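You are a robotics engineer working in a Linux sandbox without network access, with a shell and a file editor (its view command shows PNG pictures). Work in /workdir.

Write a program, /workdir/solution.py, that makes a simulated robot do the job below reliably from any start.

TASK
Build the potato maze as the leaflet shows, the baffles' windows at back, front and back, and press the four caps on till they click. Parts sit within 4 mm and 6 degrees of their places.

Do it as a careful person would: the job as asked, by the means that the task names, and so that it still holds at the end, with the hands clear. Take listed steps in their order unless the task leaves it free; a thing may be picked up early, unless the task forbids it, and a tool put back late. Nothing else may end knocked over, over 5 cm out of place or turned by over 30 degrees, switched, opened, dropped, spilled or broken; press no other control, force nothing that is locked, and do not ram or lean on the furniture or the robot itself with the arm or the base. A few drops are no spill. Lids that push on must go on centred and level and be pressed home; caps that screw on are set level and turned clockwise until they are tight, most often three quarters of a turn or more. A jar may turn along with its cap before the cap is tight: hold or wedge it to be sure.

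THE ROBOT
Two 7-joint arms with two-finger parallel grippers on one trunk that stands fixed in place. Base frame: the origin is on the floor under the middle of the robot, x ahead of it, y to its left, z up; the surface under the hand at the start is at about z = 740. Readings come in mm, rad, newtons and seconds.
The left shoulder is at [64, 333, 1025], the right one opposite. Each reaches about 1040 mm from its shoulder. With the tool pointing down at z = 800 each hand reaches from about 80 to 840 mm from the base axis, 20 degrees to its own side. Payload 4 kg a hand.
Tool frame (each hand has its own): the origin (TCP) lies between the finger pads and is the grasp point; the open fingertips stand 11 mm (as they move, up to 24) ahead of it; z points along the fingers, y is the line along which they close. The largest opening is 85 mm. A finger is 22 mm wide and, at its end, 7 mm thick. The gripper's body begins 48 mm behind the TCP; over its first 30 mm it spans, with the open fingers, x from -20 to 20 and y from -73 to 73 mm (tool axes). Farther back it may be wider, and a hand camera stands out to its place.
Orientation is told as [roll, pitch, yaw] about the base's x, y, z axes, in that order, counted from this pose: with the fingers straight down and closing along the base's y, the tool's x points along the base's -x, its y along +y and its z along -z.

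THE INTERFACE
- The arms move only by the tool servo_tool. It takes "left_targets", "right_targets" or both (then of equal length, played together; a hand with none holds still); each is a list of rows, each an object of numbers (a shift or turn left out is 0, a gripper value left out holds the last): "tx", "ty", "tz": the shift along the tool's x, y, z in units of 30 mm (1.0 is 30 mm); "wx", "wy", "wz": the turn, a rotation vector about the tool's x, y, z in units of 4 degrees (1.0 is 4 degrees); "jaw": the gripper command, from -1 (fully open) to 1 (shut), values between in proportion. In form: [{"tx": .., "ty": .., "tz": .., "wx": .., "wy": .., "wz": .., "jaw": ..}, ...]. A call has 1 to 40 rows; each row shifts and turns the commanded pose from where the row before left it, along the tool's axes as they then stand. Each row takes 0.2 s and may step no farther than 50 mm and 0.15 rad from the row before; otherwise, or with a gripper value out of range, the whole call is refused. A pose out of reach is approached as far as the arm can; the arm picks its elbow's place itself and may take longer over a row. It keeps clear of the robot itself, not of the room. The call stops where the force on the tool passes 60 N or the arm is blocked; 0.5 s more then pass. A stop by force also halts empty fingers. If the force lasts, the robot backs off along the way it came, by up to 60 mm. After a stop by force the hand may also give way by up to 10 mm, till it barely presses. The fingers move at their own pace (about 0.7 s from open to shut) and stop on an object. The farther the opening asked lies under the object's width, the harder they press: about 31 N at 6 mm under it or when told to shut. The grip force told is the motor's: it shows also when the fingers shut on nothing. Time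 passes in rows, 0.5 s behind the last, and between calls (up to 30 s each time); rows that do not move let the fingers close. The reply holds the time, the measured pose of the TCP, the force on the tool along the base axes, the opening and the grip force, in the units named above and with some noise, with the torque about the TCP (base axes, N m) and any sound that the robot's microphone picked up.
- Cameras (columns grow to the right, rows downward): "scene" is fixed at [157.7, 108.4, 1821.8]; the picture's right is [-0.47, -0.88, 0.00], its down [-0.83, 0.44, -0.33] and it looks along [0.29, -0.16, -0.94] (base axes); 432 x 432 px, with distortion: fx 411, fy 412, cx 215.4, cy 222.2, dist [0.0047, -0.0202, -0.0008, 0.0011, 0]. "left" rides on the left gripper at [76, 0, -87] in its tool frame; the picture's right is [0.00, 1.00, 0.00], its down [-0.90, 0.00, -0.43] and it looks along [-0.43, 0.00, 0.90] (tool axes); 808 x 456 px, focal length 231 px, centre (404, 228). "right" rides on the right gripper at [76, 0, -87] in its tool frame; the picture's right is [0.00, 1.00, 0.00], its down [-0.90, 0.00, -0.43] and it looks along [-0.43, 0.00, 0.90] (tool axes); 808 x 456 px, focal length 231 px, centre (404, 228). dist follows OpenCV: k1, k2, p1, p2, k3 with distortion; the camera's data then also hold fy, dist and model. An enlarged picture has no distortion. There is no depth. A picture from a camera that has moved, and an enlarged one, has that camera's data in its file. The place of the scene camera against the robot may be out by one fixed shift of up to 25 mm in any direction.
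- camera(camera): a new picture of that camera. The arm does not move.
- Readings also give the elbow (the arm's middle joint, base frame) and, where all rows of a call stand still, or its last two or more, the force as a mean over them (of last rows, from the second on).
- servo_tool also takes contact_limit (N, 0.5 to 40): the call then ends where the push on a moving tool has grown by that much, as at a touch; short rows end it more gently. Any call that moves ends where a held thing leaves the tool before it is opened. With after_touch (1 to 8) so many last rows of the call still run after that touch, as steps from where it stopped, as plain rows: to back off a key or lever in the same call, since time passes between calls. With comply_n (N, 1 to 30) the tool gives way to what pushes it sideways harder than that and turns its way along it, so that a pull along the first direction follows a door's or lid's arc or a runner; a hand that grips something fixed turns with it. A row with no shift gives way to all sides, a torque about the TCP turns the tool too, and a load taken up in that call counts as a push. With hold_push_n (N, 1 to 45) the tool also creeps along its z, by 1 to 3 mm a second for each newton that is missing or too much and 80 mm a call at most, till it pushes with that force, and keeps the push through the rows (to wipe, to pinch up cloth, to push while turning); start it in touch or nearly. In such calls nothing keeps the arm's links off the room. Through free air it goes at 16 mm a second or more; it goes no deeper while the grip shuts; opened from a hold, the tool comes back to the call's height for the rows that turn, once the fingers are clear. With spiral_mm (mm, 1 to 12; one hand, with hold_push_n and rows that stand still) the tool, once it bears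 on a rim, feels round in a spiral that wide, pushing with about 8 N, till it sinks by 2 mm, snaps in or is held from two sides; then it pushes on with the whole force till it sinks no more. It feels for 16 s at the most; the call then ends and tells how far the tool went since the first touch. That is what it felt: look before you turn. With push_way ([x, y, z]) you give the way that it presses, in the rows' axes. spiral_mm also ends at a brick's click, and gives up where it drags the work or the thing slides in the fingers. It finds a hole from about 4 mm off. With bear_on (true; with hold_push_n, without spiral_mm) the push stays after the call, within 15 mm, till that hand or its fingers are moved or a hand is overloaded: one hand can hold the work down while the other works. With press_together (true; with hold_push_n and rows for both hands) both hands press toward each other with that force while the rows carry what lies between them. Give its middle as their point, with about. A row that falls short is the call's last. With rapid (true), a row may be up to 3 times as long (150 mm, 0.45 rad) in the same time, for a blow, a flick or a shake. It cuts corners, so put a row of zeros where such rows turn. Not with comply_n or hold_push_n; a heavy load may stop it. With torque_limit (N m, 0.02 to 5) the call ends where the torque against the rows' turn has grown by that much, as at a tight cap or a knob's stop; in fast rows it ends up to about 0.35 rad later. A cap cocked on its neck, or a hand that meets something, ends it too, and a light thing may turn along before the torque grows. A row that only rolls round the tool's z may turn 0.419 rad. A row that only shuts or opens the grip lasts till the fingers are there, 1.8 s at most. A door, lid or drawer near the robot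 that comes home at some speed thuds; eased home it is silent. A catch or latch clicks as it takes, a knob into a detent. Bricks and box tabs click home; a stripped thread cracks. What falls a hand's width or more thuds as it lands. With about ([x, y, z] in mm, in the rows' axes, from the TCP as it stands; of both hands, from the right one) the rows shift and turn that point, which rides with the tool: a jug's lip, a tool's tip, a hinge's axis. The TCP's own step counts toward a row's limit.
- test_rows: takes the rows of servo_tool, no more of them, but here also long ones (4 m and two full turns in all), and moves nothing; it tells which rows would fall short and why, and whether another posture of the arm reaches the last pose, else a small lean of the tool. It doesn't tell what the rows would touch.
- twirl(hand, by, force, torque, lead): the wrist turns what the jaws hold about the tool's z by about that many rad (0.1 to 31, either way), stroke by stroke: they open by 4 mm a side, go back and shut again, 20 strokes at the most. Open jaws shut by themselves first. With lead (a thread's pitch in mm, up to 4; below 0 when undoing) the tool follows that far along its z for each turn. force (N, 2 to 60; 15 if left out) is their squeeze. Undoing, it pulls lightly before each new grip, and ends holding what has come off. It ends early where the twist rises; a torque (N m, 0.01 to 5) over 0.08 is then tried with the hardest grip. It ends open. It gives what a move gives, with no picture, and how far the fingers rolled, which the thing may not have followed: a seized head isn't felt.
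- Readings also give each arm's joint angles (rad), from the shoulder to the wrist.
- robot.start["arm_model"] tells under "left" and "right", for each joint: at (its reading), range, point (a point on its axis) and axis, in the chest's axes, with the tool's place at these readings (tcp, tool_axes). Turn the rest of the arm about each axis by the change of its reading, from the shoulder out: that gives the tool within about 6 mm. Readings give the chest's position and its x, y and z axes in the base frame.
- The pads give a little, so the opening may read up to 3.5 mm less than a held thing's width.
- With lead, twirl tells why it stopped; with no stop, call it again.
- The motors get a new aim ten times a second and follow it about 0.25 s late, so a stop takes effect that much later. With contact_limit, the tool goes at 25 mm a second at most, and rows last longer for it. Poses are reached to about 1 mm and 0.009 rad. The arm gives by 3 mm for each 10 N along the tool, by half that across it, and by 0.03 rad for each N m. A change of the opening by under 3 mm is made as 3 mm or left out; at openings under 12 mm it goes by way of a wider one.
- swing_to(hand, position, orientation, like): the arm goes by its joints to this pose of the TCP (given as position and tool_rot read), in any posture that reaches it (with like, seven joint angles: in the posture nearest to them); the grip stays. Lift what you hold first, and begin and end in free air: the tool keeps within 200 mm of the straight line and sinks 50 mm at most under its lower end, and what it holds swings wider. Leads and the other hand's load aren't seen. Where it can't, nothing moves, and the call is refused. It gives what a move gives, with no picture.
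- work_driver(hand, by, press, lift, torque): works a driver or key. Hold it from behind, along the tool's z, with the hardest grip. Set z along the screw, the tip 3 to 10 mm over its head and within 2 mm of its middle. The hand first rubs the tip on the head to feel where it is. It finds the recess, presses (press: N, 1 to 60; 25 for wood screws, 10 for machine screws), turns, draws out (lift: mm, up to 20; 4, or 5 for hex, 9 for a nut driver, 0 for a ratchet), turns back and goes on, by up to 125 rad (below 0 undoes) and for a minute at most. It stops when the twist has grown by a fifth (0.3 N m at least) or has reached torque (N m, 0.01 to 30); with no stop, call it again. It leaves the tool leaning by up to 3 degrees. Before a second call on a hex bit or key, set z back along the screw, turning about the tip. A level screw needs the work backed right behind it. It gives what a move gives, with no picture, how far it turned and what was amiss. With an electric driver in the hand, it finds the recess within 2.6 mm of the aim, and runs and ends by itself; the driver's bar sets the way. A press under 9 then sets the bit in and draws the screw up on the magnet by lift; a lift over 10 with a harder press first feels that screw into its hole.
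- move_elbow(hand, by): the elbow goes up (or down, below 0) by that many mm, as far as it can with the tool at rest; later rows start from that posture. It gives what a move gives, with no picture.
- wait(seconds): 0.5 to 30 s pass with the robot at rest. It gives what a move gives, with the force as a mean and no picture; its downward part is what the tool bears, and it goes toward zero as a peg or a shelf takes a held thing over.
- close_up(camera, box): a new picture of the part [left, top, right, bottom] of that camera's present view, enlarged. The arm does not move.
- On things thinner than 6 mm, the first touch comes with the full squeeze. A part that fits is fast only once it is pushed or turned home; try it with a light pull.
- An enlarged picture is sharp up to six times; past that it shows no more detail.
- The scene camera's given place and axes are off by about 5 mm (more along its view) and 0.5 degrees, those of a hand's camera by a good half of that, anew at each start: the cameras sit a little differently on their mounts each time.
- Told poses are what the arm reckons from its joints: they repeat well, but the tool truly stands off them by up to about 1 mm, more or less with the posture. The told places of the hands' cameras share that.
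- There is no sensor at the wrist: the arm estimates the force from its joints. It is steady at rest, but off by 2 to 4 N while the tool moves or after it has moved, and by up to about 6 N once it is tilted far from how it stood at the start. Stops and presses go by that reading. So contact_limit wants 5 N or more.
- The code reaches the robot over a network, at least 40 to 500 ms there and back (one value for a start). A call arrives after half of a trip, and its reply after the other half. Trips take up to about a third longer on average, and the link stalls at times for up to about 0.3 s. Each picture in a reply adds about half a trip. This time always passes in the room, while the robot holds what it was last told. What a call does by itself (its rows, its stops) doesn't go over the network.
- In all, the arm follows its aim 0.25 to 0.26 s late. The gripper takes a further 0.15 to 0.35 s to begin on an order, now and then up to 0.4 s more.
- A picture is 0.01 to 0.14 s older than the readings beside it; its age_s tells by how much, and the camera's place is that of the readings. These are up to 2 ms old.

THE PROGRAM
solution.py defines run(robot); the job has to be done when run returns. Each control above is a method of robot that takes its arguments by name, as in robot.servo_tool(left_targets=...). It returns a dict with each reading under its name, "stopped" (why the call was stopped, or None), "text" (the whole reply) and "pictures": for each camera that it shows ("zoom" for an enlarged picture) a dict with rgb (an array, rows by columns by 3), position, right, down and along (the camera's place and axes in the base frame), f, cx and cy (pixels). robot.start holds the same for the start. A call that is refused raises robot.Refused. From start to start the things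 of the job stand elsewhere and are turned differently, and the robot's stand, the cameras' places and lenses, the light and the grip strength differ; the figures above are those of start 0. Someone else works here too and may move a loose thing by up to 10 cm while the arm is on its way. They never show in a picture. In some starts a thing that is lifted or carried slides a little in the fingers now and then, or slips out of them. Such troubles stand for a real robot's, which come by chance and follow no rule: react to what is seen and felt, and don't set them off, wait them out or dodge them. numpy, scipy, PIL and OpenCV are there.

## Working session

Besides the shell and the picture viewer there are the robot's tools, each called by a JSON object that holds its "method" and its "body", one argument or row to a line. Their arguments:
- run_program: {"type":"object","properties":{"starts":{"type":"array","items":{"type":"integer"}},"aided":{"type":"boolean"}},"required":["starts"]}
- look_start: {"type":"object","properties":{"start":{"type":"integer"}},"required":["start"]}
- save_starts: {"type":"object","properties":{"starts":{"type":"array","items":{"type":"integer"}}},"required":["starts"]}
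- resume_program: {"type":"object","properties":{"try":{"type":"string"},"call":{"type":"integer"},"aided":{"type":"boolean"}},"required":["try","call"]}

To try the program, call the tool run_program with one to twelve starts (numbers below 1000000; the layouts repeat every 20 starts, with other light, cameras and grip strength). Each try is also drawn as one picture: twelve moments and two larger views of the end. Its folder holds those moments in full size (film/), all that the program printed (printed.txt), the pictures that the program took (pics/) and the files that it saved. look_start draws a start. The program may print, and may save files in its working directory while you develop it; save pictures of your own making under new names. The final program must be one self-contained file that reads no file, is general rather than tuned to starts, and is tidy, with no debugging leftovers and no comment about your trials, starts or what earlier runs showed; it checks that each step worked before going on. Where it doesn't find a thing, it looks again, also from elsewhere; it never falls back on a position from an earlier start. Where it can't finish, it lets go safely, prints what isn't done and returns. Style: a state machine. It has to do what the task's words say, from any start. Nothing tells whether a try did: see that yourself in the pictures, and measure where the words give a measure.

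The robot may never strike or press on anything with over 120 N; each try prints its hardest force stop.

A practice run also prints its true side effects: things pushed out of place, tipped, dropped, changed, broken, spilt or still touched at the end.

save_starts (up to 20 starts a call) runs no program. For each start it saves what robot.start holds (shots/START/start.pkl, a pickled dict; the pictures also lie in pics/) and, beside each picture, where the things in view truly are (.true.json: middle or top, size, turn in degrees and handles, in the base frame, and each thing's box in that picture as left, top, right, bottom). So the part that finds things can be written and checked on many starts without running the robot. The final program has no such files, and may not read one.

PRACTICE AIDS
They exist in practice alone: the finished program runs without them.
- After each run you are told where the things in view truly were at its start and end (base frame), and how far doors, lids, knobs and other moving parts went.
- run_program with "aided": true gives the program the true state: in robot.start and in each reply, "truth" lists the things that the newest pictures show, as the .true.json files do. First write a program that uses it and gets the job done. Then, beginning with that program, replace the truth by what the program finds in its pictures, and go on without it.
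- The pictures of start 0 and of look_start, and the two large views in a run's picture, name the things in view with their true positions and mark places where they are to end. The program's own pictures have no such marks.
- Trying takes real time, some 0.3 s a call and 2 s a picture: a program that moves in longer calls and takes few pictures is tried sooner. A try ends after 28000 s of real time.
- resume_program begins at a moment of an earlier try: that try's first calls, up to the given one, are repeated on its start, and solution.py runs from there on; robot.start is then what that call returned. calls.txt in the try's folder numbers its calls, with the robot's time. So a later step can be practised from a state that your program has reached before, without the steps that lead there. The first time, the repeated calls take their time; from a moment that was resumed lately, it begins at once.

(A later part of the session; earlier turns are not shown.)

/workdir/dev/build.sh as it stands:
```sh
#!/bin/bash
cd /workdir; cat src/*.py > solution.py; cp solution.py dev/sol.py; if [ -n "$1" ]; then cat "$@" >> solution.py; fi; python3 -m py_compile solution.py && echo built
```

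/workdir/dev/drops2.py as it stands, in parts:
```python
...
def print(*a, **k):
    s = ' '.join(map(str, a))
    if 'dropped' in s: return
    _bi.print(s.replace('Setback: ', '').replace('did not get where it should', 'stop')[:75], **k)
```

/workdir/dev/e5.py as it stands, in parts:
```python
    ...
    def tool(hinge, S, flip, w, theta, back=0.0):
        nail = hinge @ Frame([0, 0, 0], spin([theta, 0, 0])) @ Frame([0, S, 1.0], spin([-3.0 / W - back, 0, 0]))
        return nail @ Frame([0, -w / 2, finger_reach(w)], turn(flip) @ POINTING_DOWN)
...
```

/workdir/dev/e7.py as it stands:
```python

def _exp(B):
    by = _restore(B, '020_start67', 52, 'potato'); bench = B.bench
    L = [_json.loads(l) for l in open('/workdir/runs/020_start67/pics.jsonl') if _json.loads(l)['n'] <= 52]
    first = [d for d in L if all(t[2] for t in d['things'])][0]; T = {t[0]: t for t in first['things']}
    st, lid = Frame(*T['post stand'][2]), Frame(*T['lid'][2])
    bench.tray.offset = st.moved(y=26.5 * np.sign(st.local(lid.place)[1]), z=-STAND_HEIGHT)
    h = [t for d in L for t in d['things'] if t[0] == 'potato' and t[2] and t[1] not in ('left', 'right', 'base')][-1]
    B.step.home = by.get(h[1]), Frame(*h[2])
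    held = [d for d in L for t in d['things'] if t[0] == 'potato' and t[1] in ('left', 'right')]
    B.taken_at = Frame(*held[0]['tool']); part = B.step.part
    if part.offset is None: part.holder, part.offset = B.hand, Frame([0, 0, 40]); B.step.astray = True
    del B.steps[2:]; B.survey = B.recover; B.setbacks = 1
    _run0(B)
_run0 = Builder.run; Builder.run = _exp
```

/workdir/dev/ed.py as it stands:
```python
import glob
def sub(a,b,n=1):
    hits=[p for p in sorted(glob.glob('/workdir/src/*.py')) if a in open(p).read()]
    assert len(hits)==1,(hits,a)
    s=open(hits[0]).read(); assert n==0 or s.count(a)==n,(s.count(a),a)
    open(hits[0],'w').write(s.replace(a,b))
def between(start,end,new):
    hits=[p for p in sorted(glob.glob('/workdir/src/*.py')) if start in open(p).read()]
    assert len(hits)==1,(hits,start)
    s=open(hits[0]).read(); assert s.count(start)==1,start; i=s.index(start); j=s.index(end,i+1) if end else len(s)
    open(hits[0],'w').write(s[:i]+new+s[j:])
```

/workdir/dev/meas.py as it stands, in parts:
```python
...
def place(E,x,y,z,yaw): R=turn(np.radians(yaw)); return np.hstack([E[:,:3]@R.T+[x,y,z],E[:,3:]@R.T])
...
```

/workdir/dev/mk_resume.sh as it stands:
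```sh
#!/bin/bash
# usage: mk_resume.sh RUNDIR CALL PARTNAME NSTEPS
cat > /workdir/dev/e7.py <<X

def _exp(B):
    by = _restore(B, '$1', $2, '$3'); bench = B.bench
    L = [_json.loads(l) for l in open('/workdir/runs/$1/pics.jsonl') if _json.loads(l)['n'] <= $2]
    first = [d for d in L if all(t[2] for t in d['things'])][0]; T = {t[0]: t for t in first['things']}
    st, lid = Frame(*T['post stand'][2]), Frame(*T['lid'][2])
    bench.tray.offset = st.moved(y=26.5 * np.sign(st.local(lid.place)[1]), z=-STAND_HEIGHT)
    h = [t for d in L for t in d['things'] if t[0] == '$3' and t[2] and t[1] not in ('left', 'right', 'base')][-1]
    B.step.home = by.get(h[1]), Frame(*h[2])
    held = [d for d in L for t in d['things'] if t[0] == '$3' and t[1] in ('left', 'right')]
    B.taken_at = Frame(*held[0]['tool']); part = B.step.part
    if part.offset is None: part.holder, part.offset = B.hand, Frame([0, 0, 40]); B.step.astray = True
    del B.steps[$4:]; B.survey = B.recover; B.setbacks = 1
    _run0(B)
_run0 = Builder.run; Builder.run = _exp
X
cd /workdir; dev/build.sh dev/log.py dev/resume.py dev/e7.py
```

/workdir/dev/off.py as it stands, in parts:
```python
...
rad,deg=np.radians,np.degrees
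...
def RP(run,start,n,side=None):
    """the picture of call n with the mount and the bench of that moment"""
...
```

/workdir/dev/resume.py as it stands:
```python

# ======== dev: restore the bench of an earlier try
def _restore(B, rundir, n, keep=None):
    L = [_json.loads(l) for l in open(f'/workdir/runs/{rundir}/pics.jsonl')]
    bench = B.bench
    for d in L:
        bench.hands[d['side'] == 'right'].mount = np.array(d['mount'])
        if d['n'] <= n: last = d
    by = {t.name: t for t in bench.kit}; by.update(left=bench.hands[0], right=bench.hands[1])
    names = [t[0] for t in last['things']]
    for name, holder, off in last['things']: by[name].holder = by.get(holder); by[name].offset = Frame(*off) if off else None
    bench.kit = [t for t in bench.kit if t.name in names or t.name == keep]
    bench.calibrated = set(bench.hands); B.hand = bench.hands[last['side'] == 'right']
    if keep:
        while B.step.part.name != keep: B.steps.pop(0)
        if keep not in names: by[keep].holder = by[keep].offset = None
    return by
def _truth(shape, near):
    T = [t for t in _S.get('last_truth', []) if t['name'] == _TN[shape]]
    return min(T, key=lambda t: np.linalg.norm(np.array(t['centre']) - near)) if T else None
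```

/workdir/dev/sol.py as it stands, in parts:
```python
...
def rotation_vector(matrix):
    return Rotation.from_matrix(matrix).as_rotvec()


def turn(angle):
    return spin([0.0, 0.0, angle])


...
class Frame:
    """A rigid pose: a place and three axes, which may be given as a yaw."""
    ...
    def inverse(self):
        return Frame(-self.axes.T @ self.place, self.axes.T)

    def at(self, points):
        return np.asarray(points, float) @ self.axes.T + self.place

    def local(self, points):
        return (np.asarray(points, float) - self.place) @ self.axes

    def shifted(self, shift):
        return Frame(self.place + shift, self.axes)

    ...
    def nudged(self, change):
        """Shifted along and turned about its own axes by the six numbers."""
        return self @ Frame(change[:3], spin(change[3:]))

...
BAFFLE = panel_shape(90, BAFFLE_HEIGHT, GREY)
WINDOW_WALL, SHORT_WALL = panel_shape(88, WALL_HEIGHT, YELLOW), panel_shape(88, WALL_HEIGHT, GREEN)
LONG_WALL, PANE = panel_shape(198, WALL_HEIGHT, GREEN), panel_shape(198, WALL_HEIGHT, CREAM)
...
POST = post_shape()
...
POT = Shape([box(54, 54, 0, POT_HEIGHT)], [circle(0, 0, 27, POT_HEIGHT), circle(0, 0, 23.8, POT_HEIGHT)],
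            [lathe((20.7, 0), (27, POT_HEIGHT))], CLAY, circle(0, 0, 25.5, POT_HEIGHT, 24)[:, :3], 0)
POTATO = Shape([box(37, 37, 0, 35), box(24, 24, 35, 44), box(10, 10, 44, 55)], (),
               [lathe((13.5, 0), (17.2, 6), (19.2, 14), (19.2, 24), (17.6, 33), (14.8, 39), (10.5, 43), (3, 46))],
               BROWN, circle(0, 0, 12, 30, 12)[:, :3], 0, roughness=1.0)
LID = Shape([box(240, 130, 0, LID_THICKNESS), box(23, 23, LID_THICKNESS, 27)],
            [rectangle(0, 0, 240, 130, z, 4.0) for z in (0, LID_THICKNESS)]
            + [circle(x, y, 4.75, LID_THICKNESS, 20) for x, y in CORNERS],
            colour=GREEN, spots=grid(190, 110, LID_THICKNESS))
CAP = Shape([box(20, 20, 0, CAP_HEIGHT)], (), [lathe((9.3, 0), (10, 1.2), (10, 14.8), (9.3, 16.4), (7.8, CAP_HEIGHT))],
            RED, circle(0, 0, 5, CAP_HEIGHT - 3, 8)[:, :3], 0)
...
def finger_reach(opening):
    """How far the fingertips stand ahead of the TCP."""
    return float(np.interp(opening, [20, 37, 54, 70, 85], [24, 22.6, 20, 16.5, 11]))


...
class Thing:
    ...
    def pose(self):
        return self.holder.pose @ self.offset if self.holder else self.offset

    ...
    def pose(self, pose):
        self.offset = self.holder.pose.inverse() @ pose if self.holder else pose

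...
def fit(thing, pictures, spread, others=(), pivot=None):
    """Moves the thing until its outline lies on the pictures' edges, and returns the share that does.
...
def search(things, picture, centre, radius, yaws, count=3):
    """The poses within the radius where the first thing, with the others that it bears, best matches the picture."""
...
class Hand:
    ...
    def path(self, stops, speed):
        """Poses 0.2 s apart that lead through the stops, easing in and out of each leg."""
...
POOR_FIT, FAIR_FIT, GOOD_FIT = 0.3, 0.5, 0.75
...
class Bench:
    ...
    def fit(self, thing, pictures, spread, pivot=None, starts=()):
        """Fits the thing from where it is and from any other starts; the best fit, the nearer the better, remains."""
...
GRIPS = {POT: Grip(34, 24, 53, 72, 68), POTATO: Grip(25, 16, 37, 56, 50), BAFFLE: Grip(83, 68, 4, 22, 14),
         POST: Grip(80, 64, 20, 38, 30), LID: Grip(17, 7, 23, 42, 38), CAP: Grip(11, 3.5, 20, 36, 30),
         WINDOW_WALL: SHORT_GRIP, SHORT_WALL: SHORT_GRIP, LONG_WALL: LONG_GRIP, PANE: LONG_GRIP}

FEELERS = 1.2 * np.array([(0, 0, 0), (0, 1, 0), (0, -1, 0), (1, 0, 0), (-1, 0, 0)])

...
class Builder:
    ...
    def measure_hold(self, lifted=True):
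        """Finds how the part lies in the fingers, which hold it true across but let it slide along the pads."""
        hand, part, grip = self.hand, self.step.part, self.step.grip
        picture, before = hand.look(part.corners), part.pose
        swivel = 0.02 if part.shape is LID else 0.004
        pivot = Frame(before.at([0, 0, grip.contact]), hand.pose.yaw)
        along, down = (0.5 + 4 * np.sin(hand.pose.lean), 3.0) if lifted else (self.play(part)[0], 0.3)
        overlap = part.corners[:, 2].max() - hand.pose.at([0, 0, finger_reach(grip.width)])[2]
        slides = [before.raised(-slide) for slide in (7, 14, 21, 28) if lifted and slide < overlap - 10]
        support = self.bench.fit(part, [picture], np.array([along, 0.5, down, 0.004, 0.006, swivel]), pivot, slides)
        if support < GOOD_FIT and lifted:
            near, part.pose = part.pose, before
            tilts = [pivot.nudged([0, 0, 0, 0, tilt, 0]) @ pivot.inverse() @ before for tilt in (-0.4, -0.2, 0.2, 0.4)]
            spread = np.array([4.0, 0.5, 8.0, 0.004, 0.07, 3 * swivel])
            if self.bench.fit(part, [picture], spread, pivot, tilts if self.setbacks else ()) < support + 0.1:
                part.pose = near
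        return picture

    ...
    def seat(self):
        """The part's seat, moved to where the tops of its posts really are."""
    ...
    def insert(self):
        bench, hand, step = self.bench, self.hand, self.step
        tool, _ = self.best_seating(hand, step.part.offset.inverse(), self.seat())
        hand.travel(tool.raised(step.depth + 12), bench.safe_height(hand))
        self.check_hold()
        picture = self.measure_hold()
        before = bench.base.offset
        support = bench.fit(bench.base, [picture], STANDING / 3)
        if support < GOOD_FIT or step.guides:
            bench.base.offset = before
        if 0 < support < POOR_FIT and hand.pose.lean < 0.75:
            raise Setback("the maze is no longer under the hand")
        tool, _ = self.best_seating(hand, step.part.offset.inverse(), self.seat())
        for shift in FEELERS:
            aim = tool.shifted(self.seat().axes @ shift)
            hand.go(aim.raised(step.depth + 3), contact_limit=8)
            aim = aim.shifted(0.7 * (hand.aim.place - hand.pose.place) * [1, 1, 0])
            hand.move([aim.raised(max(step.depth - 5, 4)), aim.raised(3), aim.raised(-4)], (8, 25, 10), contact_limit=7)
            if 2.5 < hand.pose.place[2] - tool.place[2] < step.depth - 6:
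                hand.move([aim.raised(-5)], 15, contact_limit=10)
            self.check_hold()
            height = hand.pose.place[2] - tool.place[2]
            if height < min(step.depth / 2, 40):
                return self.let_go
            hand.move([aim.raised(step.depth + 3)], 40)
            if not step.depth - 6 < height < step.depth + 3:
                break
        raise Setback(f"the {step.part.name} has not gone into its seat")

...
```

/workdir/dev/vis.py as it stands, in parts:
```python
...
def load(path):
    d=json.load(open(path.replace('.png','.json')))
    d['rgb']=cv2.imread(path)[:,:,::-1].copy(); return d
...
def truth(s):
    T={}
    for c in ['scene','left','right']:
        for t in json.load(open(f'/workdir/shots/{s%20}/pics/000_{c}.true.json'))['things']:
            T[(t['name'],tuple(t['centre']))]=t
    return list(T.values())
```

View /workdir/v/a.png

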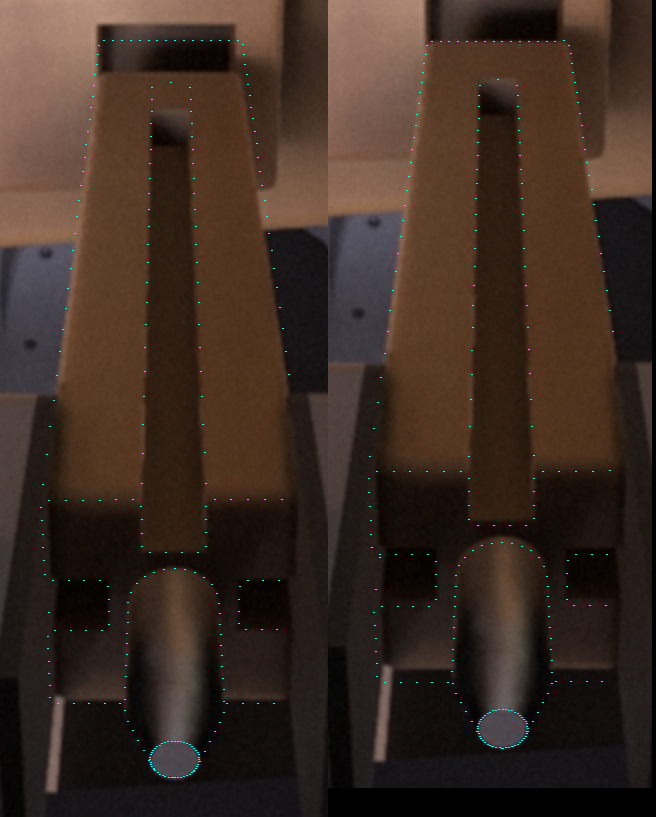

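```bash
cd /workdir && cat > dev/t_hold.py <<'E'
import sys,re,pickle; sys.path.insert(0,'dev')
from off import *
from multiprocessing import Pool
TN={POST:'corner post',BAFFLE:'black baffle',WINDOW_WALL:'window wall',SHORT_WALL:'short wall',LONG_WALL:'long wall',PANE:'clear pane',LID:'maze lid',POT:'clay pot',POTATO:'seed potato',CAP:'post cap'}
def one(R):
    run,start=map(int,re.search(r'(\d+)_start(\d+)',R).groups()); out=[]
    TT={n:T for n,T in map(json.loads,open(R+'/truth.jsonl'))}
    log=open(R+'/log.txt').read(); seen=set()
    for name,n in re.findall(r'== insert ([a-z 0-9]+?) #.*\n(?:  #.*\n)*    fit \1 \[(\d+)\]',log):
        n=int(n)
        if name in seen: continue
        seen.add(name)
        p,b=RP(run,start,n); part=[t for t in b.kit if t.name==name][0]; hand=p.hand; grip=GRIPS[part.shape]
        if part.holder is not hand: continue
        slid=hand.pose.at([0,0,finger_reach(grip.width)])[2]-part.pose.place[2]-grip.lowest
        if slid<4 and (start+n)%4: continue
        before=part.pose; pivot=Frame(before.at([0,0,grip.contact]),hand.pose.yaw); sw=0.02 if part.shape is LID else 0.004
        s0=b.fit(part,[p],np.array([0.5+4*np.sin(hand.pose.lean),.5,3,.004,.006,sw]),pivot); near=part.pose; m0=part.middle
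        s1=b.fit(part,[p],np.array([2,.5,3,.012,.035,2*sw]),pivot); d=near.inverse()@part.pose
        T=[t for t in TT.get(n,[]) if t['name']==TN[part.shape]]
        t=min(T,key=lambda t:np.linalg.norm(part.middle-t['centre'])) if T else None
        out.append((name,start,n,slid,s0,s1,d.place,deg(rotation_vector(d.axes)),deg(near.lean),deg(part.pose.lean),t and t['tilt'],t and np.linalg.norm((m0-t['centre'])[:2]),t and np.linalg.norm((part.middle-t['centre'])[:2])))
    return out
if __name__=='__main__':
    with Pool(2) as pool: A=sum(pool.map(one,sorted(glob.glob('runs/019_*')+glob.glob('runs/020_*')+glob.glob('runs/031_*'))),[])
    pickle.dump(A,open('v/hold.pkl','wb'))
    for a in sorted(A,key=lambda a:a[0]):
        if a[3]>=4: print(f'{a[0]:11s} {a[1]}@{a[2]} slid {a[3]:.0f} {a[4]:.2f}->{a[5]:.2f} foot {np.hypot(*a[6][:2]):.1f} tilt {a[8]:.1f}->{a[9]:.1f} true {a[10]} err {a[11] or 0:.1f}->{a[12] or 0:.1f}')
    for k in ('pot','pota','baffle','post','window','short','long','clear','lid','cap'):
        B=[a for a in A if a[3]<4 and a[0].startswith(k)]
        if B: print(k,len(B),'gain',np.quantile([a[5]-a[4] for a in B],[.5,.9,1]),'foot',np.quantile([np.hypot(*a[6][:2]) for a in B],[.5,.9,1]),'rot',np.quantile([np.linalg.norm(a[7]) for a in B],[.5,.9,1]))
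E
time python3 dev/t_hold.py
```

```text
baffle 2    62@194 slid 6 0.98->0.98 foot 0.0 tilt 0.2->0.2 true 0 err 1.5->1.5
baffle 2    76@109 slid 4 0.91->0.93 foot 3.1 tilt 0.1->1.2 true 0 err 0.7->2.4
baffle 3    23@137 slid 4 0.95->0.96 foot 2.7 tilt 0.2->1.0 true 0 err 0.9->1.5
baffle 3    62@125 slid 4 0.96->0.96 foot 2.1 tilt 0.1->0.7 true 0 err 0.6->1.4
baffle 3    128@130 slid 11 0.96->0.96 foot 0.0 tilt 0.3->0.3 true 0 err 0.1->0.2
cap 1       121@358 slid 5 0.99->0.99 foot 0.0 tilt 0.1->0.3 true 0 err 561.1->561.0
cap 2       64@427 slid 5 0.97->1.00 foot 0.1 tilt 0.1->0.2 true 0 err 1.2->1.1
cap 4       122@417 slid 5 1.00->1.00 foot 0.0 tilt 0.2->0.2 true 0 err 100.7->100.7
clear pane  47@311 slid 22 0.72->0.78 foot 4.1 tilt 0.2->0.4 true 0 err 0.4->4.6
clear pane  72@303 slid 14 0.74->0.85 foot 0.5 tilt 0.2->0.4 true 0 err 1.1->1.0
clear pane  64@326 slid 5 0.84->0.84 foot 0.4 tilt 0.0->0.3 true 0 err 0.4->0.4
clear pane  73@342 slid 4 0.90->0.90 foot 0.1 tilt 0.2->0.0 true 0 err 1.3->1.3
clear pane  76@315 slid 6 0.93->0.94 foot 0.3 tilt 0.1->0.4 true 0 err 0.7->0.6
long wall   71@290 slid 5 0.88->0.87 foot 0.1 tilt 0.2->0.4 true 0 err 1.0->1.2
long wall   126@294 slid 5 0.91->0.91 foot 0.7 tilt 0.1->0.4 true 1 err 0.7->0.9
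post 1      23@160 slid 4 0.85->0.84 foot 0.1 tilt 0.2->0.2 true 0 err 0.4->0.5
post 1      62@151 slid 27 0.86->0.85 foot 0.5 tilt 0.2->0.5 true 0 err 2.7->2.5
post 1      121@154 slid 7 0.93->0.93 foot 0.0 tilt 0.2->0.2 true 0 err 0.8->0.8
post 1      125@157 slid 14 0.91->0.92 foot 0.1 tilt 0.4->0.5 true 2 err 3.3->3.0
post 3      71@198 slid 12 0.88->0.91 foot 0.2 tilt 0.4->0.7 true 0 err 0.3->0.6
post 4      61@238 slid 4 0.93->0.93 foot 0.0 tilt 0.3->0.3 true 0 err 0.8->0.8
post 4      64@235 slid 4 0.86->0.88 foot 0.4 tilt 0.3->0.2 true 0 err 0.3->0.5
post 4      77@235 slid 4 0.93->0.93 foot 0.1 tilt 0.2->0.2 true 0 err 1.8->1.7
post 4      127@221 slid 18 0.89->0.89 foot 0.1 tilt 0.4->0.5 true 1 err 0.6->0.7
post 4      128@237 slid 28 0.81->0.83 foot 0.1 tilt 0.6->0.8 true 1 err 3.2->2.8
potato      61@61 slid 6 1.00->1.00 foot 0.2 tilt 0.3->0.3 true 3 err 0.0->0.1
short wall  47@264 slid 7 0.96->0.95 foot 0.1 tilt 0.5->0.6 true 0 err 1.1->1.0
short wall  125@268 slid 8 0.98->0.98 foot 0.1 tilt 0.2->0.2 true 0 err 2.1->2.1
short wall  127@265 slid 5 0.88->0.88 foot 0.1 tilt 0.2->0.2 true 0 err 1.6->1.6
window wall 47@241 slid 6 0.93->0.93 foot 0.0 tilt 0.2->0.2 true 0 err 1.2->1.2
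window wall 60@248 slid 21 0.94->0.95 foot 0.0 tilt 0.3->0.3 true 0 err 1.3->0.9
window wall 125@246 slid 6 0.94->0.94 foot 0.0 tilt 0.1->0.1 true 0 err 1.7->1.7
pot 18 gain [0.   0.01 0.01] foot [0.16 0.52 0.55] rot [0.11 0.23 0.33]
pota 9 gain [-0.    0.01  0.01] foot [0.41 0.54 0.55] rot [0.12 0.23 0.28]
baffle 20 gain [0.   0.02 0.11] foot [0.09 2.22 3.02] rot [0.08 1.02 1.74]
post 30 gain [0.   0.02 0.04] foot [0.1  0.34 0.54] rot [0.14 0.38 0.63]
window 2 gain [-0. -0.  0.] foot [0.04 0.04 0.05] rot [0.06 0.06 0.06]
short 6 gain [-0.    0.    0.01] foot [0.04 0.09 0.11] rot [0.08 0.25 0.28]
long 10 gain [0.   0.03 0.04] foot [0.16 0.36 0.36] rot [0.13 0.22 0.4 ]
clear 7 gain [-0.    0.04  0.06] foot [0.17 0.55 0.63] rot [0.28 0.47 0.7 ]
lid 7 gain [-0.  0.  0.] foot [0.07 0.12 0.16] rot [0.03 0.06 0.09]
cap 30 gain [0.   0.02 0.06] foot [0.09 0.5  0.88] rot [0.13 0.21 0.32]
real	0m44.150s
user	0m38.237s
sys	0m1.681s
```

```bash
cd /workdir && cat > dev/t_hold2.py <<'E'
import sys,re,pickle; sys.path.insert(0,'dev')
from t_hold import *
def one(a):
    name,start,n=a[:3]; R=[r for r in glob.glob(f'runs/0[123][019]_start{start}') if r[5:8] in('019','020','031') and f'fit {name} [{n}]' in open(r+'/log.txt').read()][0]; run=int(R[5:8])
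    TT={n:T for n,T in map(json.loads,open(R+'/truth.jsonl'))}
    ns=sorted(k for k in TT if k<=n)[-2:]; out=f'{name:11s} {start} slid {a[3]:.0f}'
    for m in ns:
        p,b=RP(run,start,m); part=[t for t in b.kit if t.name==name][0]; hand=p.hand; grip=GRIPS[part.shape]
        if m!=n:
            _,b2=RP(run,start,n); part.offset=[t for t in b2.kit if t.name==name][0].offset
        before=part.pose; pivot=Frame(hand.pose.at([0,0,14]),hand.pose.yaw); spread=np.array([0.5+4*np.sin(hand.pose.lean),.5,3,.004,.006,.004])
        s0=b.fit(part,[p],spread,pivot); near=part.pose; m0=part.middle; S=[]
        for tilt in (-.04,-.02,.02,.04):
            part.pose=pivot.nudged([0,0,0,0,tilt,0])@pivot.inverse()@near
            S.append((b.fit(part,[p],spread,pivot),part.pose))
        s1,part.pose=max(S,key=first); d=near.inverse()@part.pose
        t=min([t for t in TT[m] if t['name']==TN[part.shape]],key=lambda t:np.linalg.norm(part.middle-t['centre']))
        e=lambda c:pivot.local(c)[0]-pivot.local(t['centre'])[0]
        out+=f" | {s0:.2f}{s1-s0:+.2f} foot {np.hypot(*d.place[:2]):.1f} tilt {deg(part.pose.lean):.1f} ({t['tilt']}) ex {e(m0):+.1f}>{e(part.middle):+.1f}"
    return out
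if __name__=='__main__':
    A=[a for a in pickle.load(open('v/hold.pkl','rb')) if a[3]>=4.5 and not a[0].startswith(('cap','pot'))]
    with Pool(2) as pool: print('\n'.join(sorted(pool.map(one,A))))
E
time python3 dev/t_hold2.py
```

```text
baffle 2    62 slid 6 | 0.96-0.03 foot 1.7 tilt 1.0 (0) ex -1.3>-1.9 | 0.97+0.00 foot 2.6 tilt 1.9 (0) ex -1.0>-0.3
baffle 3    128 slid 11 | 0.96-0.01 foot 0.2 tilt 0.2 (0) ex -0.0>-0.5 | 0.95+0.01 foot 2.4 tilt 1.3 (0) ex +0.0>+1.4
clear pane  47 slid 22 | 0.77+0.03 foot 3.5 tilt 2.5 (0) ex -0.3>+1.4 | 0.71+0.02 foot 1.7 tilt 0.9 (0) ex -0.3>-1.2
clear pane  64 slid 5 | 0.86-0.01 foot 2.7 tilt 2.3 (0) ex +0.5>+1.4 | 0.84+0.02 foot 2.7 tilt 2.3 (0) ex +0.0>+0.9
clear pane  72 slid 14 | 0.74-0.00 foot 1.6 tilt 1.4 (0) ex -1.1>-1.7 | 0.75+0.14 foot 1.6 tilt 1.4 (0) ex -1.0>-1.7
clear pane  76 slid 6 | 0.95-0.00 foot 2.6 tilt 2.4 (0) ex +1.1>+0.2 | 0.94+0.01 foot 1.4 tilt 1.0 (0) ex +0.7>+1.2
long wall   126 slid 5 | 0.96+0.00 foot 1.4 tilt 1.3 (0) ex +0.7>+1.2 | 0.91+0.02 foot 2.7 tilt 2.4 (1) ex +0.6>-0.3
long wall   71 slid 5 | 0.89+0.02 foot 1.2 tilt 1.3 (0) ex +1.5>+1.2 | 0.88+0.02 foot 2.9 tilt 2.1 (0) ex +0.8>+1.9
post 1      121 slid 7 | 0.92-0.07 foot 2.0 tilt 1.4 (0) ex -0.4>+0.4 | 0.93-0.01 foot 1.4 tilt 1.1 (0) ex -0.7>-0.3
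post 1      125 slid 14 | 0.90+0.02 foot 1.3 tilt 0.9 (2) ex +2.5>+2.7 | 0.91-0.02 foot 3.2 tilt 2.5 (2) ex +3.2>+4.1
post 1      62 slid 27 | 0.84+0.11 foot 4.0 tilt 2.8 (1) ex -2.4>-0.9 | 0.86+0.08 foot 4.3 tilt 2.6 (0) ex -2.5>-0.8
post 3      71 slid 12 | 0.86-0.02 foot 3.3 tilt 2.2 (0) ex +0.5>+1.3 | 0.88+0.03 foot 3.4 tilt 1.9 (0) ex -0.0>+0.9
post 4      127 slid 18 | 0.86+0.02 foot 3.5 tilt 2.1 (1) ex -0.3>+0.7 | 0.89+0.03 foot 4.5 tilt 2.3 (1) ex -0.6>+1.0
post 4      128 slid 28 | 0.84+0.03 foot 4.6 tilt 2.1 (1) ex +1.9>-0.0 | 0.82+0.05 foot 3.9 tilt 1.7 (1) ex +3.0>+1.5
short wall  125 slid 8 | 0.97-0.03 foot 0.2 tilt 0.6 (0) ex -0.9>-1.3 | 0.98-0.03 foot 0.2 tilt 0.9 (0) ex -1.4>-1.0
short wall  127 slid 5 | 0.89-0.02 foot 0.8 tilt 0.7 (0) ex -1.4>-1.4 | 0.88-0.03 foot 1.3 tilt 1.0 (0) ex -1.6>-1.2
short wall  47 slid 7 | 0.95-0.04 foot 1.3 tilt 1.1 (0) ex -0.8>-1.4 | 0.96-0.01 foot 0.2 tilt 0.8 (0) ex -1.1>-1.1
window wall 125 slid 6 | 0.98-0.03 foot 0.5 tilt 0.2 (0) ex -1.5>-1.6 | 0.94-0.04 foot 1.7 tilt 0.7 (0) ex -0.8>-1.9
window wall 47 slid 6 | 0.97-0.03 foot 0.2 tilt 0.7 (0) ex -1.0>-0.5 | 0.93-0.03 foot 2.3 tilt 1.0 (0) ex -1.2>+0.3
window wall 60 slid 21 | 0.95+0.04 foot 1.5 tilt 0.9 (0) ex -2.1>-2.6 | 0.94+0.00 foot 1.8 tilt 1.0 (0) ex -1.3>-2.1
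real	0m9.189s
user	0m9.961s
sys	0m0.353s
```

```bash
cd /workdir && python3 - <<'E'
import sys; sys.path.insert(0,'dev')
from ed import *
sub('''FEELERS = 1.2 * np.array([(0, 0, 0), (0, 1, 0), (0, -1, 0), (1, 0, 0), (-1, 0, 0)])''','''# Where a seat is felt for (mm): x runs along the pads, between which a part may have tilted.
FEELERS = [(0, 0), (0, 1.2), (0, -1.2), (1.3, 0), (-1.3, 0), (2.7, 0), (-2.7, 0), (4.1, 0), (-4.1, 0)]''')
sub('''        for shift in FEELERS:
            aim = tool.shifted(self.seat().axes @ shift)
''','''        for x, y in (1 + self.setbacks % 3 / 2) * np.array(FEELERS):
            aim = tool.shifted(turn(tool.yaw) @ [x, y, 0])
''')
sub('        if support < GOOD_FIT and lifted:','        if lifted and (support < GOOD_FIT or self.setbacks):')
E
sed -i 's/B.survey = B.recover; B.setbacks = 1/B.survey = B.recover; B.setbacks = ${SB:-1}/' dev/mk_resume.sh; SB=0 dev/mk_resume.sh 031_start128 233 'post 4' 1
```

```text
built
```

{"method": "resume_program", "body": {
  "try": "031_start128",
  "call": 233,
  "aided": true
}}

```text
start 128: the program ran to its end; ended at 446 s after 37 calls; force stops 0; side effects: none; picture: runs/032_start128/film.png
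truly, at the start (base frame, mm): maze base middle [496.0, 55.0, 752.0], turned -4.0 degrees; window wall middle [463.0, 296.0, 791.0], turned -78.0 degrees; black baffle middle [502.0, 304.0, 798.0], turned -78.0 degrees; black baffle middle [541.0, 313.0, 798.0], turned -78.0 degrees; black baffle middle [580.0, 321.0, 798.0], turned -78.0 degrees; short wall middle [619.0, 329.0, 791.0], turned -78.0 degrees; clear pane middle [658.0, 337.0, 791.0], turned -78.0 degrees; long wall middle [698.0, 345.0, 791.0], turned -78.0 degrees; corner post middle [531.0, -165.0, 811.0], turned -88.0 degrees; corner post middle [533.0, -219.0, 811.0], turned -88.0 degrees; corner post middle [535.0, -273.0, 811.0], turned -88.0 degrees; corner post middle [537.0, -327.0, 811.0], turned -88.0 degrees; clay pot middle [451.0, -164.0, 762.0], turned -88.0 degrees; seed potato middle [454.0, -237.0, 772.0], turned -88.0 degrees; maze lid middle [644.0, -242.0, 757.0], turned -88.0 degrees; post cap middle [483.0, -293.0, 752.0], turned 92.0 degrees
truly, at the end (base frame, mm): maze base middle [496.0, 55.0, 752.0], turned -4.0 degrees; window wall middle [463.0, 296.0, 791.0], turned -78.0 degrees; black baffle middle [475.0, 56.0, 801.0], turned 86.0 degrees; black baffle middle [516.0, 54.0, 801.0], turned -94.0 degrees; black baffle middle [562.0, 50.0, 801.0], turned 86.0 degrees; short wall middle [619.0, 329.0, 791.0], turned -78.0 degrees; clear pane middle [658.0, 337.0, 791.0], turned -78.0 degrees; long wall middle [698.0, 345.0, 791.0], turned -78.0 degrees; corner post middle [395.0, 112.0, 809.0], turned 176.0 degrees; corner post middle [604.0, 98.0, 809.0], turned 176.0 degrees; corner post middle [597.0, -2.0, 809.0], turned 176.0 degrees; corner post middle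 [388.0, 13.0, 809.0], turned -94.0 degrees; clay pot middle [436.0, 60.0, 776.0], turned -108.0 degrees; seed potato middle [437.0, 59.0, 812.0], turned -139.0 degrees; maze lid middle [644.0, -242.0, 757.0], turned -88.0 degrees; post cap middle [483.0, -293.0, 752.0], turned 92.0 degrees
The potato maze is built.
calls 37 clock 446 real 57
```

```bash
cd /workdir
cp -r src old/src_032; python3 dev/final.py runs/031_* 2>&1 | cut -c1-200 | tail -14; grep -c 'swing_to' runs/031_*/log.txt | tr '\n' ' ' | sed 's/runs.031_start//g; s/.log.txt//g'; echo; grep -h 'stopped in' runs/031_*/log.txt | grep -v 'force on the tool change' | cut -c1-200 | head -5; dev/build.sh dev/log.py dev/drops2.py
```

```text
031_start120 b1: dx -0.7 yaw 90 tilts 00000000..0 | b2: dx -1.8 yaw -90 tilts 00000002..2 | b3: dx -3.0 yaw 90 tilts 44444444..4 | n 15 worst other 1.6 ('clay pot', 0)
031_start121 b1: dx -2.0 yaw 90 tilts 22222222..3 | b2: dx +2.0 yaw -90 tilts 22222222..2 | b3: dx +0.0 yaw 90 tilts 00000000..0 | n 15 worst other 1.4 ('post cap', 1)
031_start122 b1: dx -0.0 yaw 90 tilts 11111111..0 | b2: dx -3.3 yaw -90 tilts 44444444..4 | b3: dx +0.7 yaw 90 tilts 00000000..0 | n 15 worst other 1.4 ('window wall', 0)
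031_start123 b1: dx -2.6 yaw 90 tilts 44444444..4 | b2: dx +3.2 yaw -90 tilts 44444444..4 | b3: dx -0.1 yaw 90 tilts 00000000..0 | n 15 worst other 2.2 ('short wall', 0)
031_start124 b1: dx -0.2 yaw 90 tilts 00000000..0 | b2: dx -2.9 yaw -90 tilts 44444444..4 | b3: dx -3.5 yaw 90 tilts 44444444..4 | n 15 worst other 1.7 ('window wall', 0)
031_start125 b1: dx -0.4 yaw 90 tilts 00000000..0 | b2: dx -3.9 yaw -90 tilts 44444444..4 | b3: dx -3.1 yaw 90 tilts 00000004..4 | n 15 worst other 2.2 ('short wall', 0)
031_start126 b1: dx -0.3 yaw 90 tilts 00000000..0 | b2: dx +1.1 yaw -90 tilts 22222222..2 | b3: dx -0.0 yaw 90 tilts 00000000..0 | n 15 worst other 1.6 ('maze lid', 0)
031_start127 b1: dx +0.5 yaw 90 tilts 00000000..0 | b2: dx -2.4 yaw -90 tilts 00000004..4 | b3: dx +2.0 yaw 90 tilts 22222222..2 | n 15 worst other 2.2 ('clear pane', 0)
031_start128 b1: dx -3.0 yaw 90 tilts 44444444..4 | b2: dx -3.0 yaw -90 tilts 22222222..4 | b3: dx +2.2 yaw 90 tilts 33333333..3 | n 8 worst other 1.5 ('seed potato', 0)
031_start129 b1: dx -2.4 yaw 90 tilts 33333333..4 | b2: dx +3.7 yaw -90 tilts 44444444..4 | b3: dx +2.7 yaw 90 tilts 22222223..4 | n 15 worst other 1.6 ('post cap', 3)
031_start130 b1: dx -0.9 yaw 90 tilts 00000000..0 | b2: dx -0.5 yaw -90 tilts 00000000..0 | b3: dx -1.9 yaw 90 tilts 11111111..2 | n 15 worst other 2.1 ('short wall', 0)
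031_start131 b1: dx +0.1 yaw 90 tilts 00000000..0 | b2: dx -2.0 yaw -90 tilts 22222222..2 | b3: dx -2.4 yaw 90 tilts 33333333..3 | n 15 worst other 1.7 ('short wall', 0)
120:1 121:0 122:0 123:0 124:0 125:0 126:0 127:0 128:0 129:0 130:0 131:1 
built
```

{"method": "run_program", "body": {
  "starts": [102,103,105,106,109,112],
  "aided": true
}}

```text
start 102: the program ran to its end; ended at 338 s after 146 calls; force stops 0; side effects: none; picture: runs/033_start102/film.png
truly, at the start (base frame, mm): maze base middle [486.0, 36.0, 752.0], turned -32.0 degrees; window wall middle [353.0, 292.0, 791.0], turned -72.0 degrees; black baffle middle [390.0, 305.0, 798.0], turned -72.0 degrees; black baffle middle [428.0, 317.0, 798.0], turned -72.0 degrees; black baffle middle [466.0, 330.0, 798.0], turned -72.0 degrees; short wall middle [504.0, 342.0, 791.0], turned -72.0 degrees; clear pane middle [542.0, 355.0, 791.0], turned -72.0 degrees; long wall middle [580.0, 368.0, 791.0], turned -72.0 degrees; corner post middle [424.0, -193.0, 811.0], turned -94.0 degrees; corner post middle [420.0, -246.0, 811.0], turned -94.0 degrees; corner post middle [416.0, -300.0, 811.0], turned -94.0 degrees; corner post middle [411.0, -354.0, 811.0], turned -94.0 degrees; clay pot middle [345.0, -182.0, 762.0], turned -94.0 degrees; seed potato middle [339.0, -255.0, 772.0], turned -94.0 degrees; maze lid middle [527.0, -282.0, 757.0], turned -94.0 degrees; post cap middle [361.0, -314.0, 752.0], turned 86.0 degrees
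truly, at the end (base frame, mm): maze base middle [486.0, 36.0, 752.0], turned -32.0 degrees; window wall middle [353.0, 292.0, 791.0], turned -72.0 degrees; black baffle middle [390.0, 305.0, 798.0], turned -72.0 degrees; black baffle middle [428.0, 317.0, 798.0], turned -72.0 degrees; black baffle middle [466.0, 330.0, 798.0], turned -72.0 degrees; short wall middle [504.0, 342.0, 791.0], turned -72.0 degrees; clear pane middle [542.0, 355.0, 791.0], turned -72.0 degrees; long wall middle [580.0, 368.0, 791.0], turned -72.0 degrees; corner post middle [424.0, -193.0, 811.0], turned -94.0 degrees; corner post middle [420.0, -246.0, 811.0], turned -94.0 degrees; corner post middle [416.0, -300.0, 811.0], turned -94.0 degrees; corner post middle [411.0, -354.0, 811.0], turned -94.0 degrees; clay pot middle [434.0, 67.0, 776.0], turned -126.0 degrees; seed potato middle [522.0, -22.0, 779.0], turned 54.0 degrees; maze lid middle [527.0, -282.0, 757.0], turned -94.0 degrees; post cap middle [361.0, -314.0, 752.0], turned 86.0 degrees
<pot lift> <potato carry> [#111 align] the right hand stop: it fell short.
[#115 align] the right hand stop: it fell short.
[#119 align] the right hand stop: it fell short.
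[#123 align] the right hand stop: it fell short.
[#127 align] the right hand stop: it fell short.
[#131 align] the right hand stop: it fell short.
[#135 align] the right hand stop: it fell short.
[#139 align] the right hand stop: it fell short.
Not done: fit potato, fit baffle 1, fit baffle 2, fit baffle 3, fit post 1,
calls 146 clock 338 real 335

start 103: the program ran to its end; ended at 1301 s after 674 calls; force stops 0; side effects: none; picture: runs/033_start103/film.png
truly, at the start (base frame, mm): maze base middle [456.0, 10.0, 752.0], turned 110.0 degrees; window wall middle [422.0, 354.0, 791.0], turned -86.0 degrees; black baffle middle [461.0, 357.0, 798.0], turned -86.0 degrees; black baffle middle [501.0, 359.0, 798.0], turned -86.0 degrees; black baffle middle [541.0, 362.0, 798.0], turned -86.0 degrees; short wall middle [581.0, 365.0, 791.0], turned -86.0 degrees; clear pane middle [621.0, 367.0, 791.0], turned -86.0 degrees; long wall middle [661.0, 370.0, 791.0], turned -86.0 degrees; corner post middle [493.0, -237.0, 811.0], turned -84.0 degrees; corner post middle [499.0, -291.0, 811.0], turned -84.0 degrees; corner post middle [505.0, -344.0, 811.0], turned -84.0 degrees; corner post middle [511.0, -398.0, 811.0], turned -84.0 degrees; clay pot middle [413.0, -241.0, 762.0], turned -84.0 degrees; seed potato middle [421.0, -314.0, 772.0], turned -84.0 degrees; maze lid middle [611.0, -306.0, 757.0], turned -84.0 degrees; post cap middle [454.0, -368.0, 752.0], turned 96.0 degrees
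truly, at the end (base frame, mm): maze base middle [456.0, 10.0, 752.0], turned 110.0 degrees; window wall middle [421.0, 109.0, 808.0], turned 20.0 degrees; black baffle middle [464.0, -8.0, 801.0], turned -160.0 degrees; black baffle middle [450.0, 29.0, 801.0], turned 20.0 degrees; black baffle middle [435.0, 67.0, 801.0], turned -160.0 degrees; short wall middle [493.0, -88.0, 808.0], turned -160.0 degrees; clear pane middle [504.0, 27.0, 809.0], turned -70.0 degrees; long wall middle [410.0, -8.0, 809.0], turned -70.0 degrees; corner post middle [446.0, -105.0, 809.0], turned -160.0 degrees; corner post middle [373.0, 92.0, 809.0], turned -70.0 degrees; corner post middle [467.0, 126.0, 809.0], turned -70.0 degrees; corner post middle [540.0, -71.0, 809.0], turned 20.0 degrees; clay pot middle [478.0, -46.0, 776.0], turned -43.0 degrees; seed potato middle [476.0, -45.0, 812.0], turned -21.0 degrees; maze lid middle [456.0, 10.0, 867.0], turned -70.0 degrees; post cap middle [446.0, -105.0, 868.0], turned -169.0 degrees
<pot descent> [#67 retrieve] there is no way to take hold of the pot as it lies.
<potato descent> <post 4 lift> <window wall lift> <short wall lift> <clear pane lift> <cap 3 carry> The potato maze is built.
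calls 674 clock 1301 real 1315

start 105: the program ran to its end; ended at 1097 s after 560 calls; force stops 0; side effects: none; picture: runs/033_start105/film.png
truly, at the start (base frame, mm): maze base middle [416.0, 31.0, 752.0], turned 48.0 degrees; window wall middle [328.0, 365.0, 791.0], turned -88.0 degrees; black baffle middle [368.0, 367.0, 798.0], turned -88.0 degrees; black baffle middle [408.0, 369.0, 798.0], turned -88.0 degrees; black baffle middle [448.0, 371.0, 798.0], turned -88.0 degrees; short wall middle [488.0, 372.0, 791.0], turned -88.0 degrees; clear pane middle [528.0, 374.0, 791.0], turned -88.0 degrees; long wall middle [568.0, 376.0, 791.0], turned -88.0 degrees; corner post middle [425.0, -215.0, 811.0], turned -96.0 degrees; corner post middle [419.0, -268.0, 811.0], turned -96.0 degrees; corner post middle [414.0, -322.0, 811.0], turned -96.0 degrees; corner post middle [408.0, -376.0, 811.0], turned -96.0 degrees; clay pot middle [346.0, -202.0, 762.0], turned -96.0 degrees; seed potato middle [338.0, -275.0, 772.0], turned -96.0 degrees; maze lid middle [526.0, -306.0, 757.0], turned -96.0 degrees; post cap middle [359.0, -334.0, 752.0], turned 84.0 degrees
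truly, at the end (base frame, mm): maze base middle [416.0, 31.0, 752.0], turned 48.0 degrees; window wall middle [486.0, 109.0, 808.0], turned 138.0 degrees; black baffle middle [403.0, 18.0, 801.0], turned 138.0 degrees; black baffle middle [431.0, 48.0, 801.0], turned -42.0 degrees; black baffle middle [457.0, 76.0, 801.0], turned 138.0 degrees; short wall middle [347.0, -48.0, 808.0], turned 139.0 degrees; clear pane middle [454.0, -2.0, 809.0], turned -132.0 degrees; long wall middle [379.0, 64.0, 809.0], turned -132.0 degrees; corner post middle [309.0, -14.0, 809.0], turned -132.0 degrees; corner post middle [383.0, -81.0, 809.0], turned -42.0 degrees; clay pot middle [375.0, -15.0, 776.0], turned 28.0 degrees; seed potato middle [377.0, -15.0, 812.0], turned -128.0 degrees; maze lid middle [416.0, 31.0, 867.0], turned -132.0 degrees; post cap middle [448.0, 143.0, 868.0], turned 42.0 degrees; post cap middle [523.0, 76.0, 868.0], turned -137.0 degrees; post cap middle [383.0, -81.0, 868.0], turned 176.0 degrees
<potato lift> <baffle 2 lift> <cap 1 carry> The potato maze is built.
calls 560 clock 1097 real 1106

start 106: the program ran to its end; ended at 1147 s after 594 calls; force stops 0; side effects: mz baffle2 on the floor; picture: runs/033_start106/film.png
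truly, at the start (base frame, mm): maze base middle [428.0, 20.0, 752.0], turned 153.0 degrees; window wall middle [389.0, 364.0, 791.0], turned -70.0 degrees; black baffle middle [426.0, 378.0, 798.0], turned -70.0 degrees; black baffle middle [464.0, 391.0, 798.0], turned -70.0 degrees; black baffle middle [502.0, 405.0, 798.0], turned -70.0 degrees; short wall middle [540.0, 418.0, 791.0], turned -70.0 degrees; clear pane middle [577.0, 432.0, 791.0], turned -70.0 degrees; long wall middle [615.0, 445.0, 791.0], turned -70.0 degrees; corner post middle [444.0, -245.0, 811.0], turned -80.0 degrees; corner post middle [453.0, -298.0, 811.0], turned -80.0 degrees; corner post middle [463.0, -351.0, 811.0], turned -80.0 degrees; corner post middle [472.0, -404.0, 811.0], turned -80.0 degrees; clay pot middle [365.0, -255.0, 762.0], turned -80.0 degrees; seed potato middle [377.0, -327.0, 772.0], turned -80.0 degrees; maze lid middle [566.0, -305.0, 757.0], turned -80.0 degrees; post cap middle [414.0, -378.0, 752.0], turned 100.0 degrees
truly, at the end (base frame, mm): maze base middle [428.0, 20.0, 752.0], turned 153.0 degrees; window wall middle [335.0, 67.0, 808.0], turned -117.0 degrees; black baffle middle [445.0, 12.0, 801.0], turned -117.0 degrees; black baffle middle [410.0, 29.0, 801.0], turned 63.0 degrees; short wall middle [522.0, -28.0, 808.0], turned -117.0 degrees; clear pane middle [452.0, 64.0, 809.0], turned -27.0 degrees; long wall middle [406.0, -25.0, 809.0], turned -27.0 degrees; corner post middle [499.0, -73.0, 809.0], turned -117.0 degrees; corner post middle [312.0, 23.0, 809.0], turned 63.0 degrees; corner post middle [357.0, 112.0, 809.0], turned -27.0 degrees; corner post middle [544.0, 16.0, 809.0], turned -27.0 degrees; clay pot middle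 [482.0, -9.0, 776.0], turned -27.0 degrees; seed potato middle [481.0, -9.0, 812.0], turned 46.0 degrees; maze lid middle [428.0, 19.0, 868.0], turned -28.0 degrees; post cap middle [312.0, 23.0, 868.0], turned 118.0 degrees; post cap middle [499.0, -73.0, 868.0], turned 148.0 degrees
<pot lift> <potato carry> <baffle 3 descent> [#206 retrieve] there is no way to take hold of the baffle 3 as it lies.
[#218 retrieve] there is no way to take hold of the baffle 3 as it lies.
[#230 retrieve] there is no way to take hold of the baffle 3 as it lies.
SKIP baffle 3.
<post 4 lift> The potato maze is built.
calls 594 clock 1147 real 1159

start 109: the program ran to its end; ended at 969 s after 435 calls; force stops 0; side effects: none; picture: runs/033_start109/film.png
truly, at the start (base frame, mm): maze base middle [452.0, 182.0, 752.0], turned -77.0 degrees; window wall middle [298.0, 497.0, 791.0], turned -93.0 degrees; black baffle middle [338.0, 495.0, 798.0], turned -93.0 degrees; black baffle middle [378.0, 492.0, 798.0], turned -93.0 degrees; black baffle middle [418.0, 490.0, 798.0], turned -93.0 degrees; short wall middle [458.0, 488.0, 791.0], turned -93.0 degrees; clear pane middle [498.0, 485.0, 791.0], turned -93.0 degrees; long wall middle [538.0, 483.0, 791.0], turned -93.0 degrees; corner post middle [399.0, -72.0, 811.0], turned -82.0 degrees; corner post middle [406.0, -126.0, 811.0], turned -82.0 degrees; corner post middle [413.0, -179.0, 811.0], turned -82.0 degrees; corner post middle [421.0, -233.0, 811.0], turned -82.0 degrees; clay pot middle [319.0, -79.0, 762.0], turned -82.0 degrees; seed potato middle [329.0, -151.0, 772.0], turned -82.0 degrees; maze lid middle [519.0, -138.0, 757.0], turned -82.0 degrees; post cap middle [363.0, -204.0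, 752.0], turned 98.0 degrees
truly, at the end (base frame, mm): maze base middle [452.0, 182.0, 752.0], turned -77.0 degrees; window wall middle [298.0, 497.0, 791.0], turned -93.0 degrees; black baffle middle [606.0, 235.0, 791.0], turned -168.0 degrees; black baffle middle [457.0, 156.0, 801.0], turned -167.0 degrees; black baffle middle [466.0, 119.0, 801.0], turned 13.0 degrees; short wall middle [458.0, 488.0, 791.0], turned -93.0 degrees; clear pane middle [498.0, 485.0, 791.0], turned -93.0 degrees; long wall middle [538.0, 483.0, 791.0], turned -93.0 degrees; corner post middle [477.0, 295.0, 809.0], turned -77.0 degrees; corner post middle [524.0, 91.0, 809.0], turned -77.0 degrees; corner post middle [426.0, 68.0, 809.0], turned -77.0 degrees; corner post middle [466.0, -287.0, 763.0], turned -82.0 degrees; clay pot middle [439.0, 240.0, 776.0], turned -65.0 degrees; seed potato middle [439.0, 242.0, 812.0], turned -137.0 degrees; maze lid middle [519.0, -138.0, 757.0], turned -82.0 degrees; post cap middle [363.0, -204.0, 752.0], turned 98.0 degrees
<pot lift> <potato descent> <baffle 1 descent> [#168 retrieve] there is no way to take hold of the baffle 1 as it lies.
[#220 retrieve] there is no way to take hold of the baffle 1 as it lies.
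[#254 retrieve] there is no way to take hold of the baffle 1 as it lies.
SKIP baffle 1.
[#377 take] the right hand stop: stopped in row 12 (right hand): the held thing left th
[#406 align] the right hand stop: it fell short.
[#410 align] the right hand stop: it fell short.
[#413 align] the right hand stop: it fell short.
[#416 align] the right hand stop: it fell short.
[#419 align] the right hand stop: it fell short.
[#422 align] the right hand stop: it fell short.
[#425 align] the right hand stop: it fell short.
[#428 align] the right hand stop: it fell short.
Not done: fit post 4, fit window wall, fit short wall, fit long wall, fit c
calls 435 clock 969 real 940

start 112: the program ran to its end; ended at 1719 s after 719 calls; force stops 0; side effects: none; picture: runs/033_start112/film.png
truly, at the start (base frame, mm): maze base middle [475.0, 65.0, 752.0], turned 102.0 degrees; window wall middle [427.0, 352.0, 791.0], turned -85.0 degrees; black baffle middle [467.0, 356.0, 798.0], turned -85.0 degrees; black baffle middle [507.0, 359.0, 798.0], turned -85.0 degrees; black baffle middle [547.0, 363.0, 798.0], turned -85.0 degrees; short wall middle [587.0, 367.0, 791.0], turned -85.0 degrees; clear pane middle [627.0, 370.0, 791.0], turned -85.0 degrees; long wall middle [666.0, 374.0, 791.0], turned -85.0 degrees; corner post middle [468.0, -217.0, 811.0], turned -85.0 degrees; corner post middle [473.0, -271.0, 811.0], turned -85.0 degrees; corner post middle [477.0, -325.0, 811.0], turned -85.0 degrees; corner post middle [482.0, -378.0, 811.0], turned -85.0 degrees; clay pot middle [388.0, -220.0, 762.0], turned -85.0 degrees; seed potato middle [394.0, -292.0, 772.0], turned -85.0 degrees; maze lid middle [585.0, -288.0, 757.0], turned -85.0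 degrees; post cap middle [426.0, -347.0, 752.0], turned 95.0 degrees
truly, at the end (base frame, mm): maze base middle [475.0, 65.0, 752.0], turned 102.0 degrees; window wall middle [453.0, 168.0, 808.0], turned 12.0 degrees; black baffle middle [478.0, 50.0, 801.0], turned -168.0 degrees; black baffle middle [470.0, 87.0, 801.0], turned 12.0 degrees; black baffle middle [463.0, 127.0, 801.0], turned -168.0 degrees; short wall middle [498.0, -38.0, 808.0], turned 12.0 degrees; clear pane middle [524.0, 75.0, 809.0], turned -78.0 degrees; long wall middle [426.0, 55.0, 809.0], turned -78.0 degrees; corner post middle [448.0, -48.0, 809.0], turned -78.0 degrees; corner post middle [404.0, 157.0, 809.0], turned 102.0 degrees; corner post middle [502.0, 178.0, 809.0], turned 102.0 degrees; corner post middle [546.0, -27.0, 809.0], turned 12.0 degrees; clay pot middle [488.0, 6.0, 776.0], turned -59.0 degrees; seed potato middle [474.0, -135.0, 756.0], turned -19.0 degrees; maze lid middle [475.0, 65.0, 867.0], turned -78.0 degrees; post cap middle [404.0, 157.0, 868.0], turned 124.0 degrees
<potato carry> [#82 retrieve] the right hand stop: stopped in row 1 (right hand): the force on the tool c
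[#100 retrieve] the right hand stop: stopped in row 1 (right hand): the force on the tool c
[#117 retrieve] the right hand stop: stopped in row 1 (right hand): the force on the tool c
SKIP potato.
<baffle 3 lift> <post 2 lift> [#345 take] the left hand stop: stopped in row 10 (left hand): the held thing left the 
<clear pane lift> <cap 1 carry> <cap 4 carry> [#634 retrieve] the cap 4 has gone from under the hand.
The potato maze is built.
calls 719 clock 1719 real 1610
```

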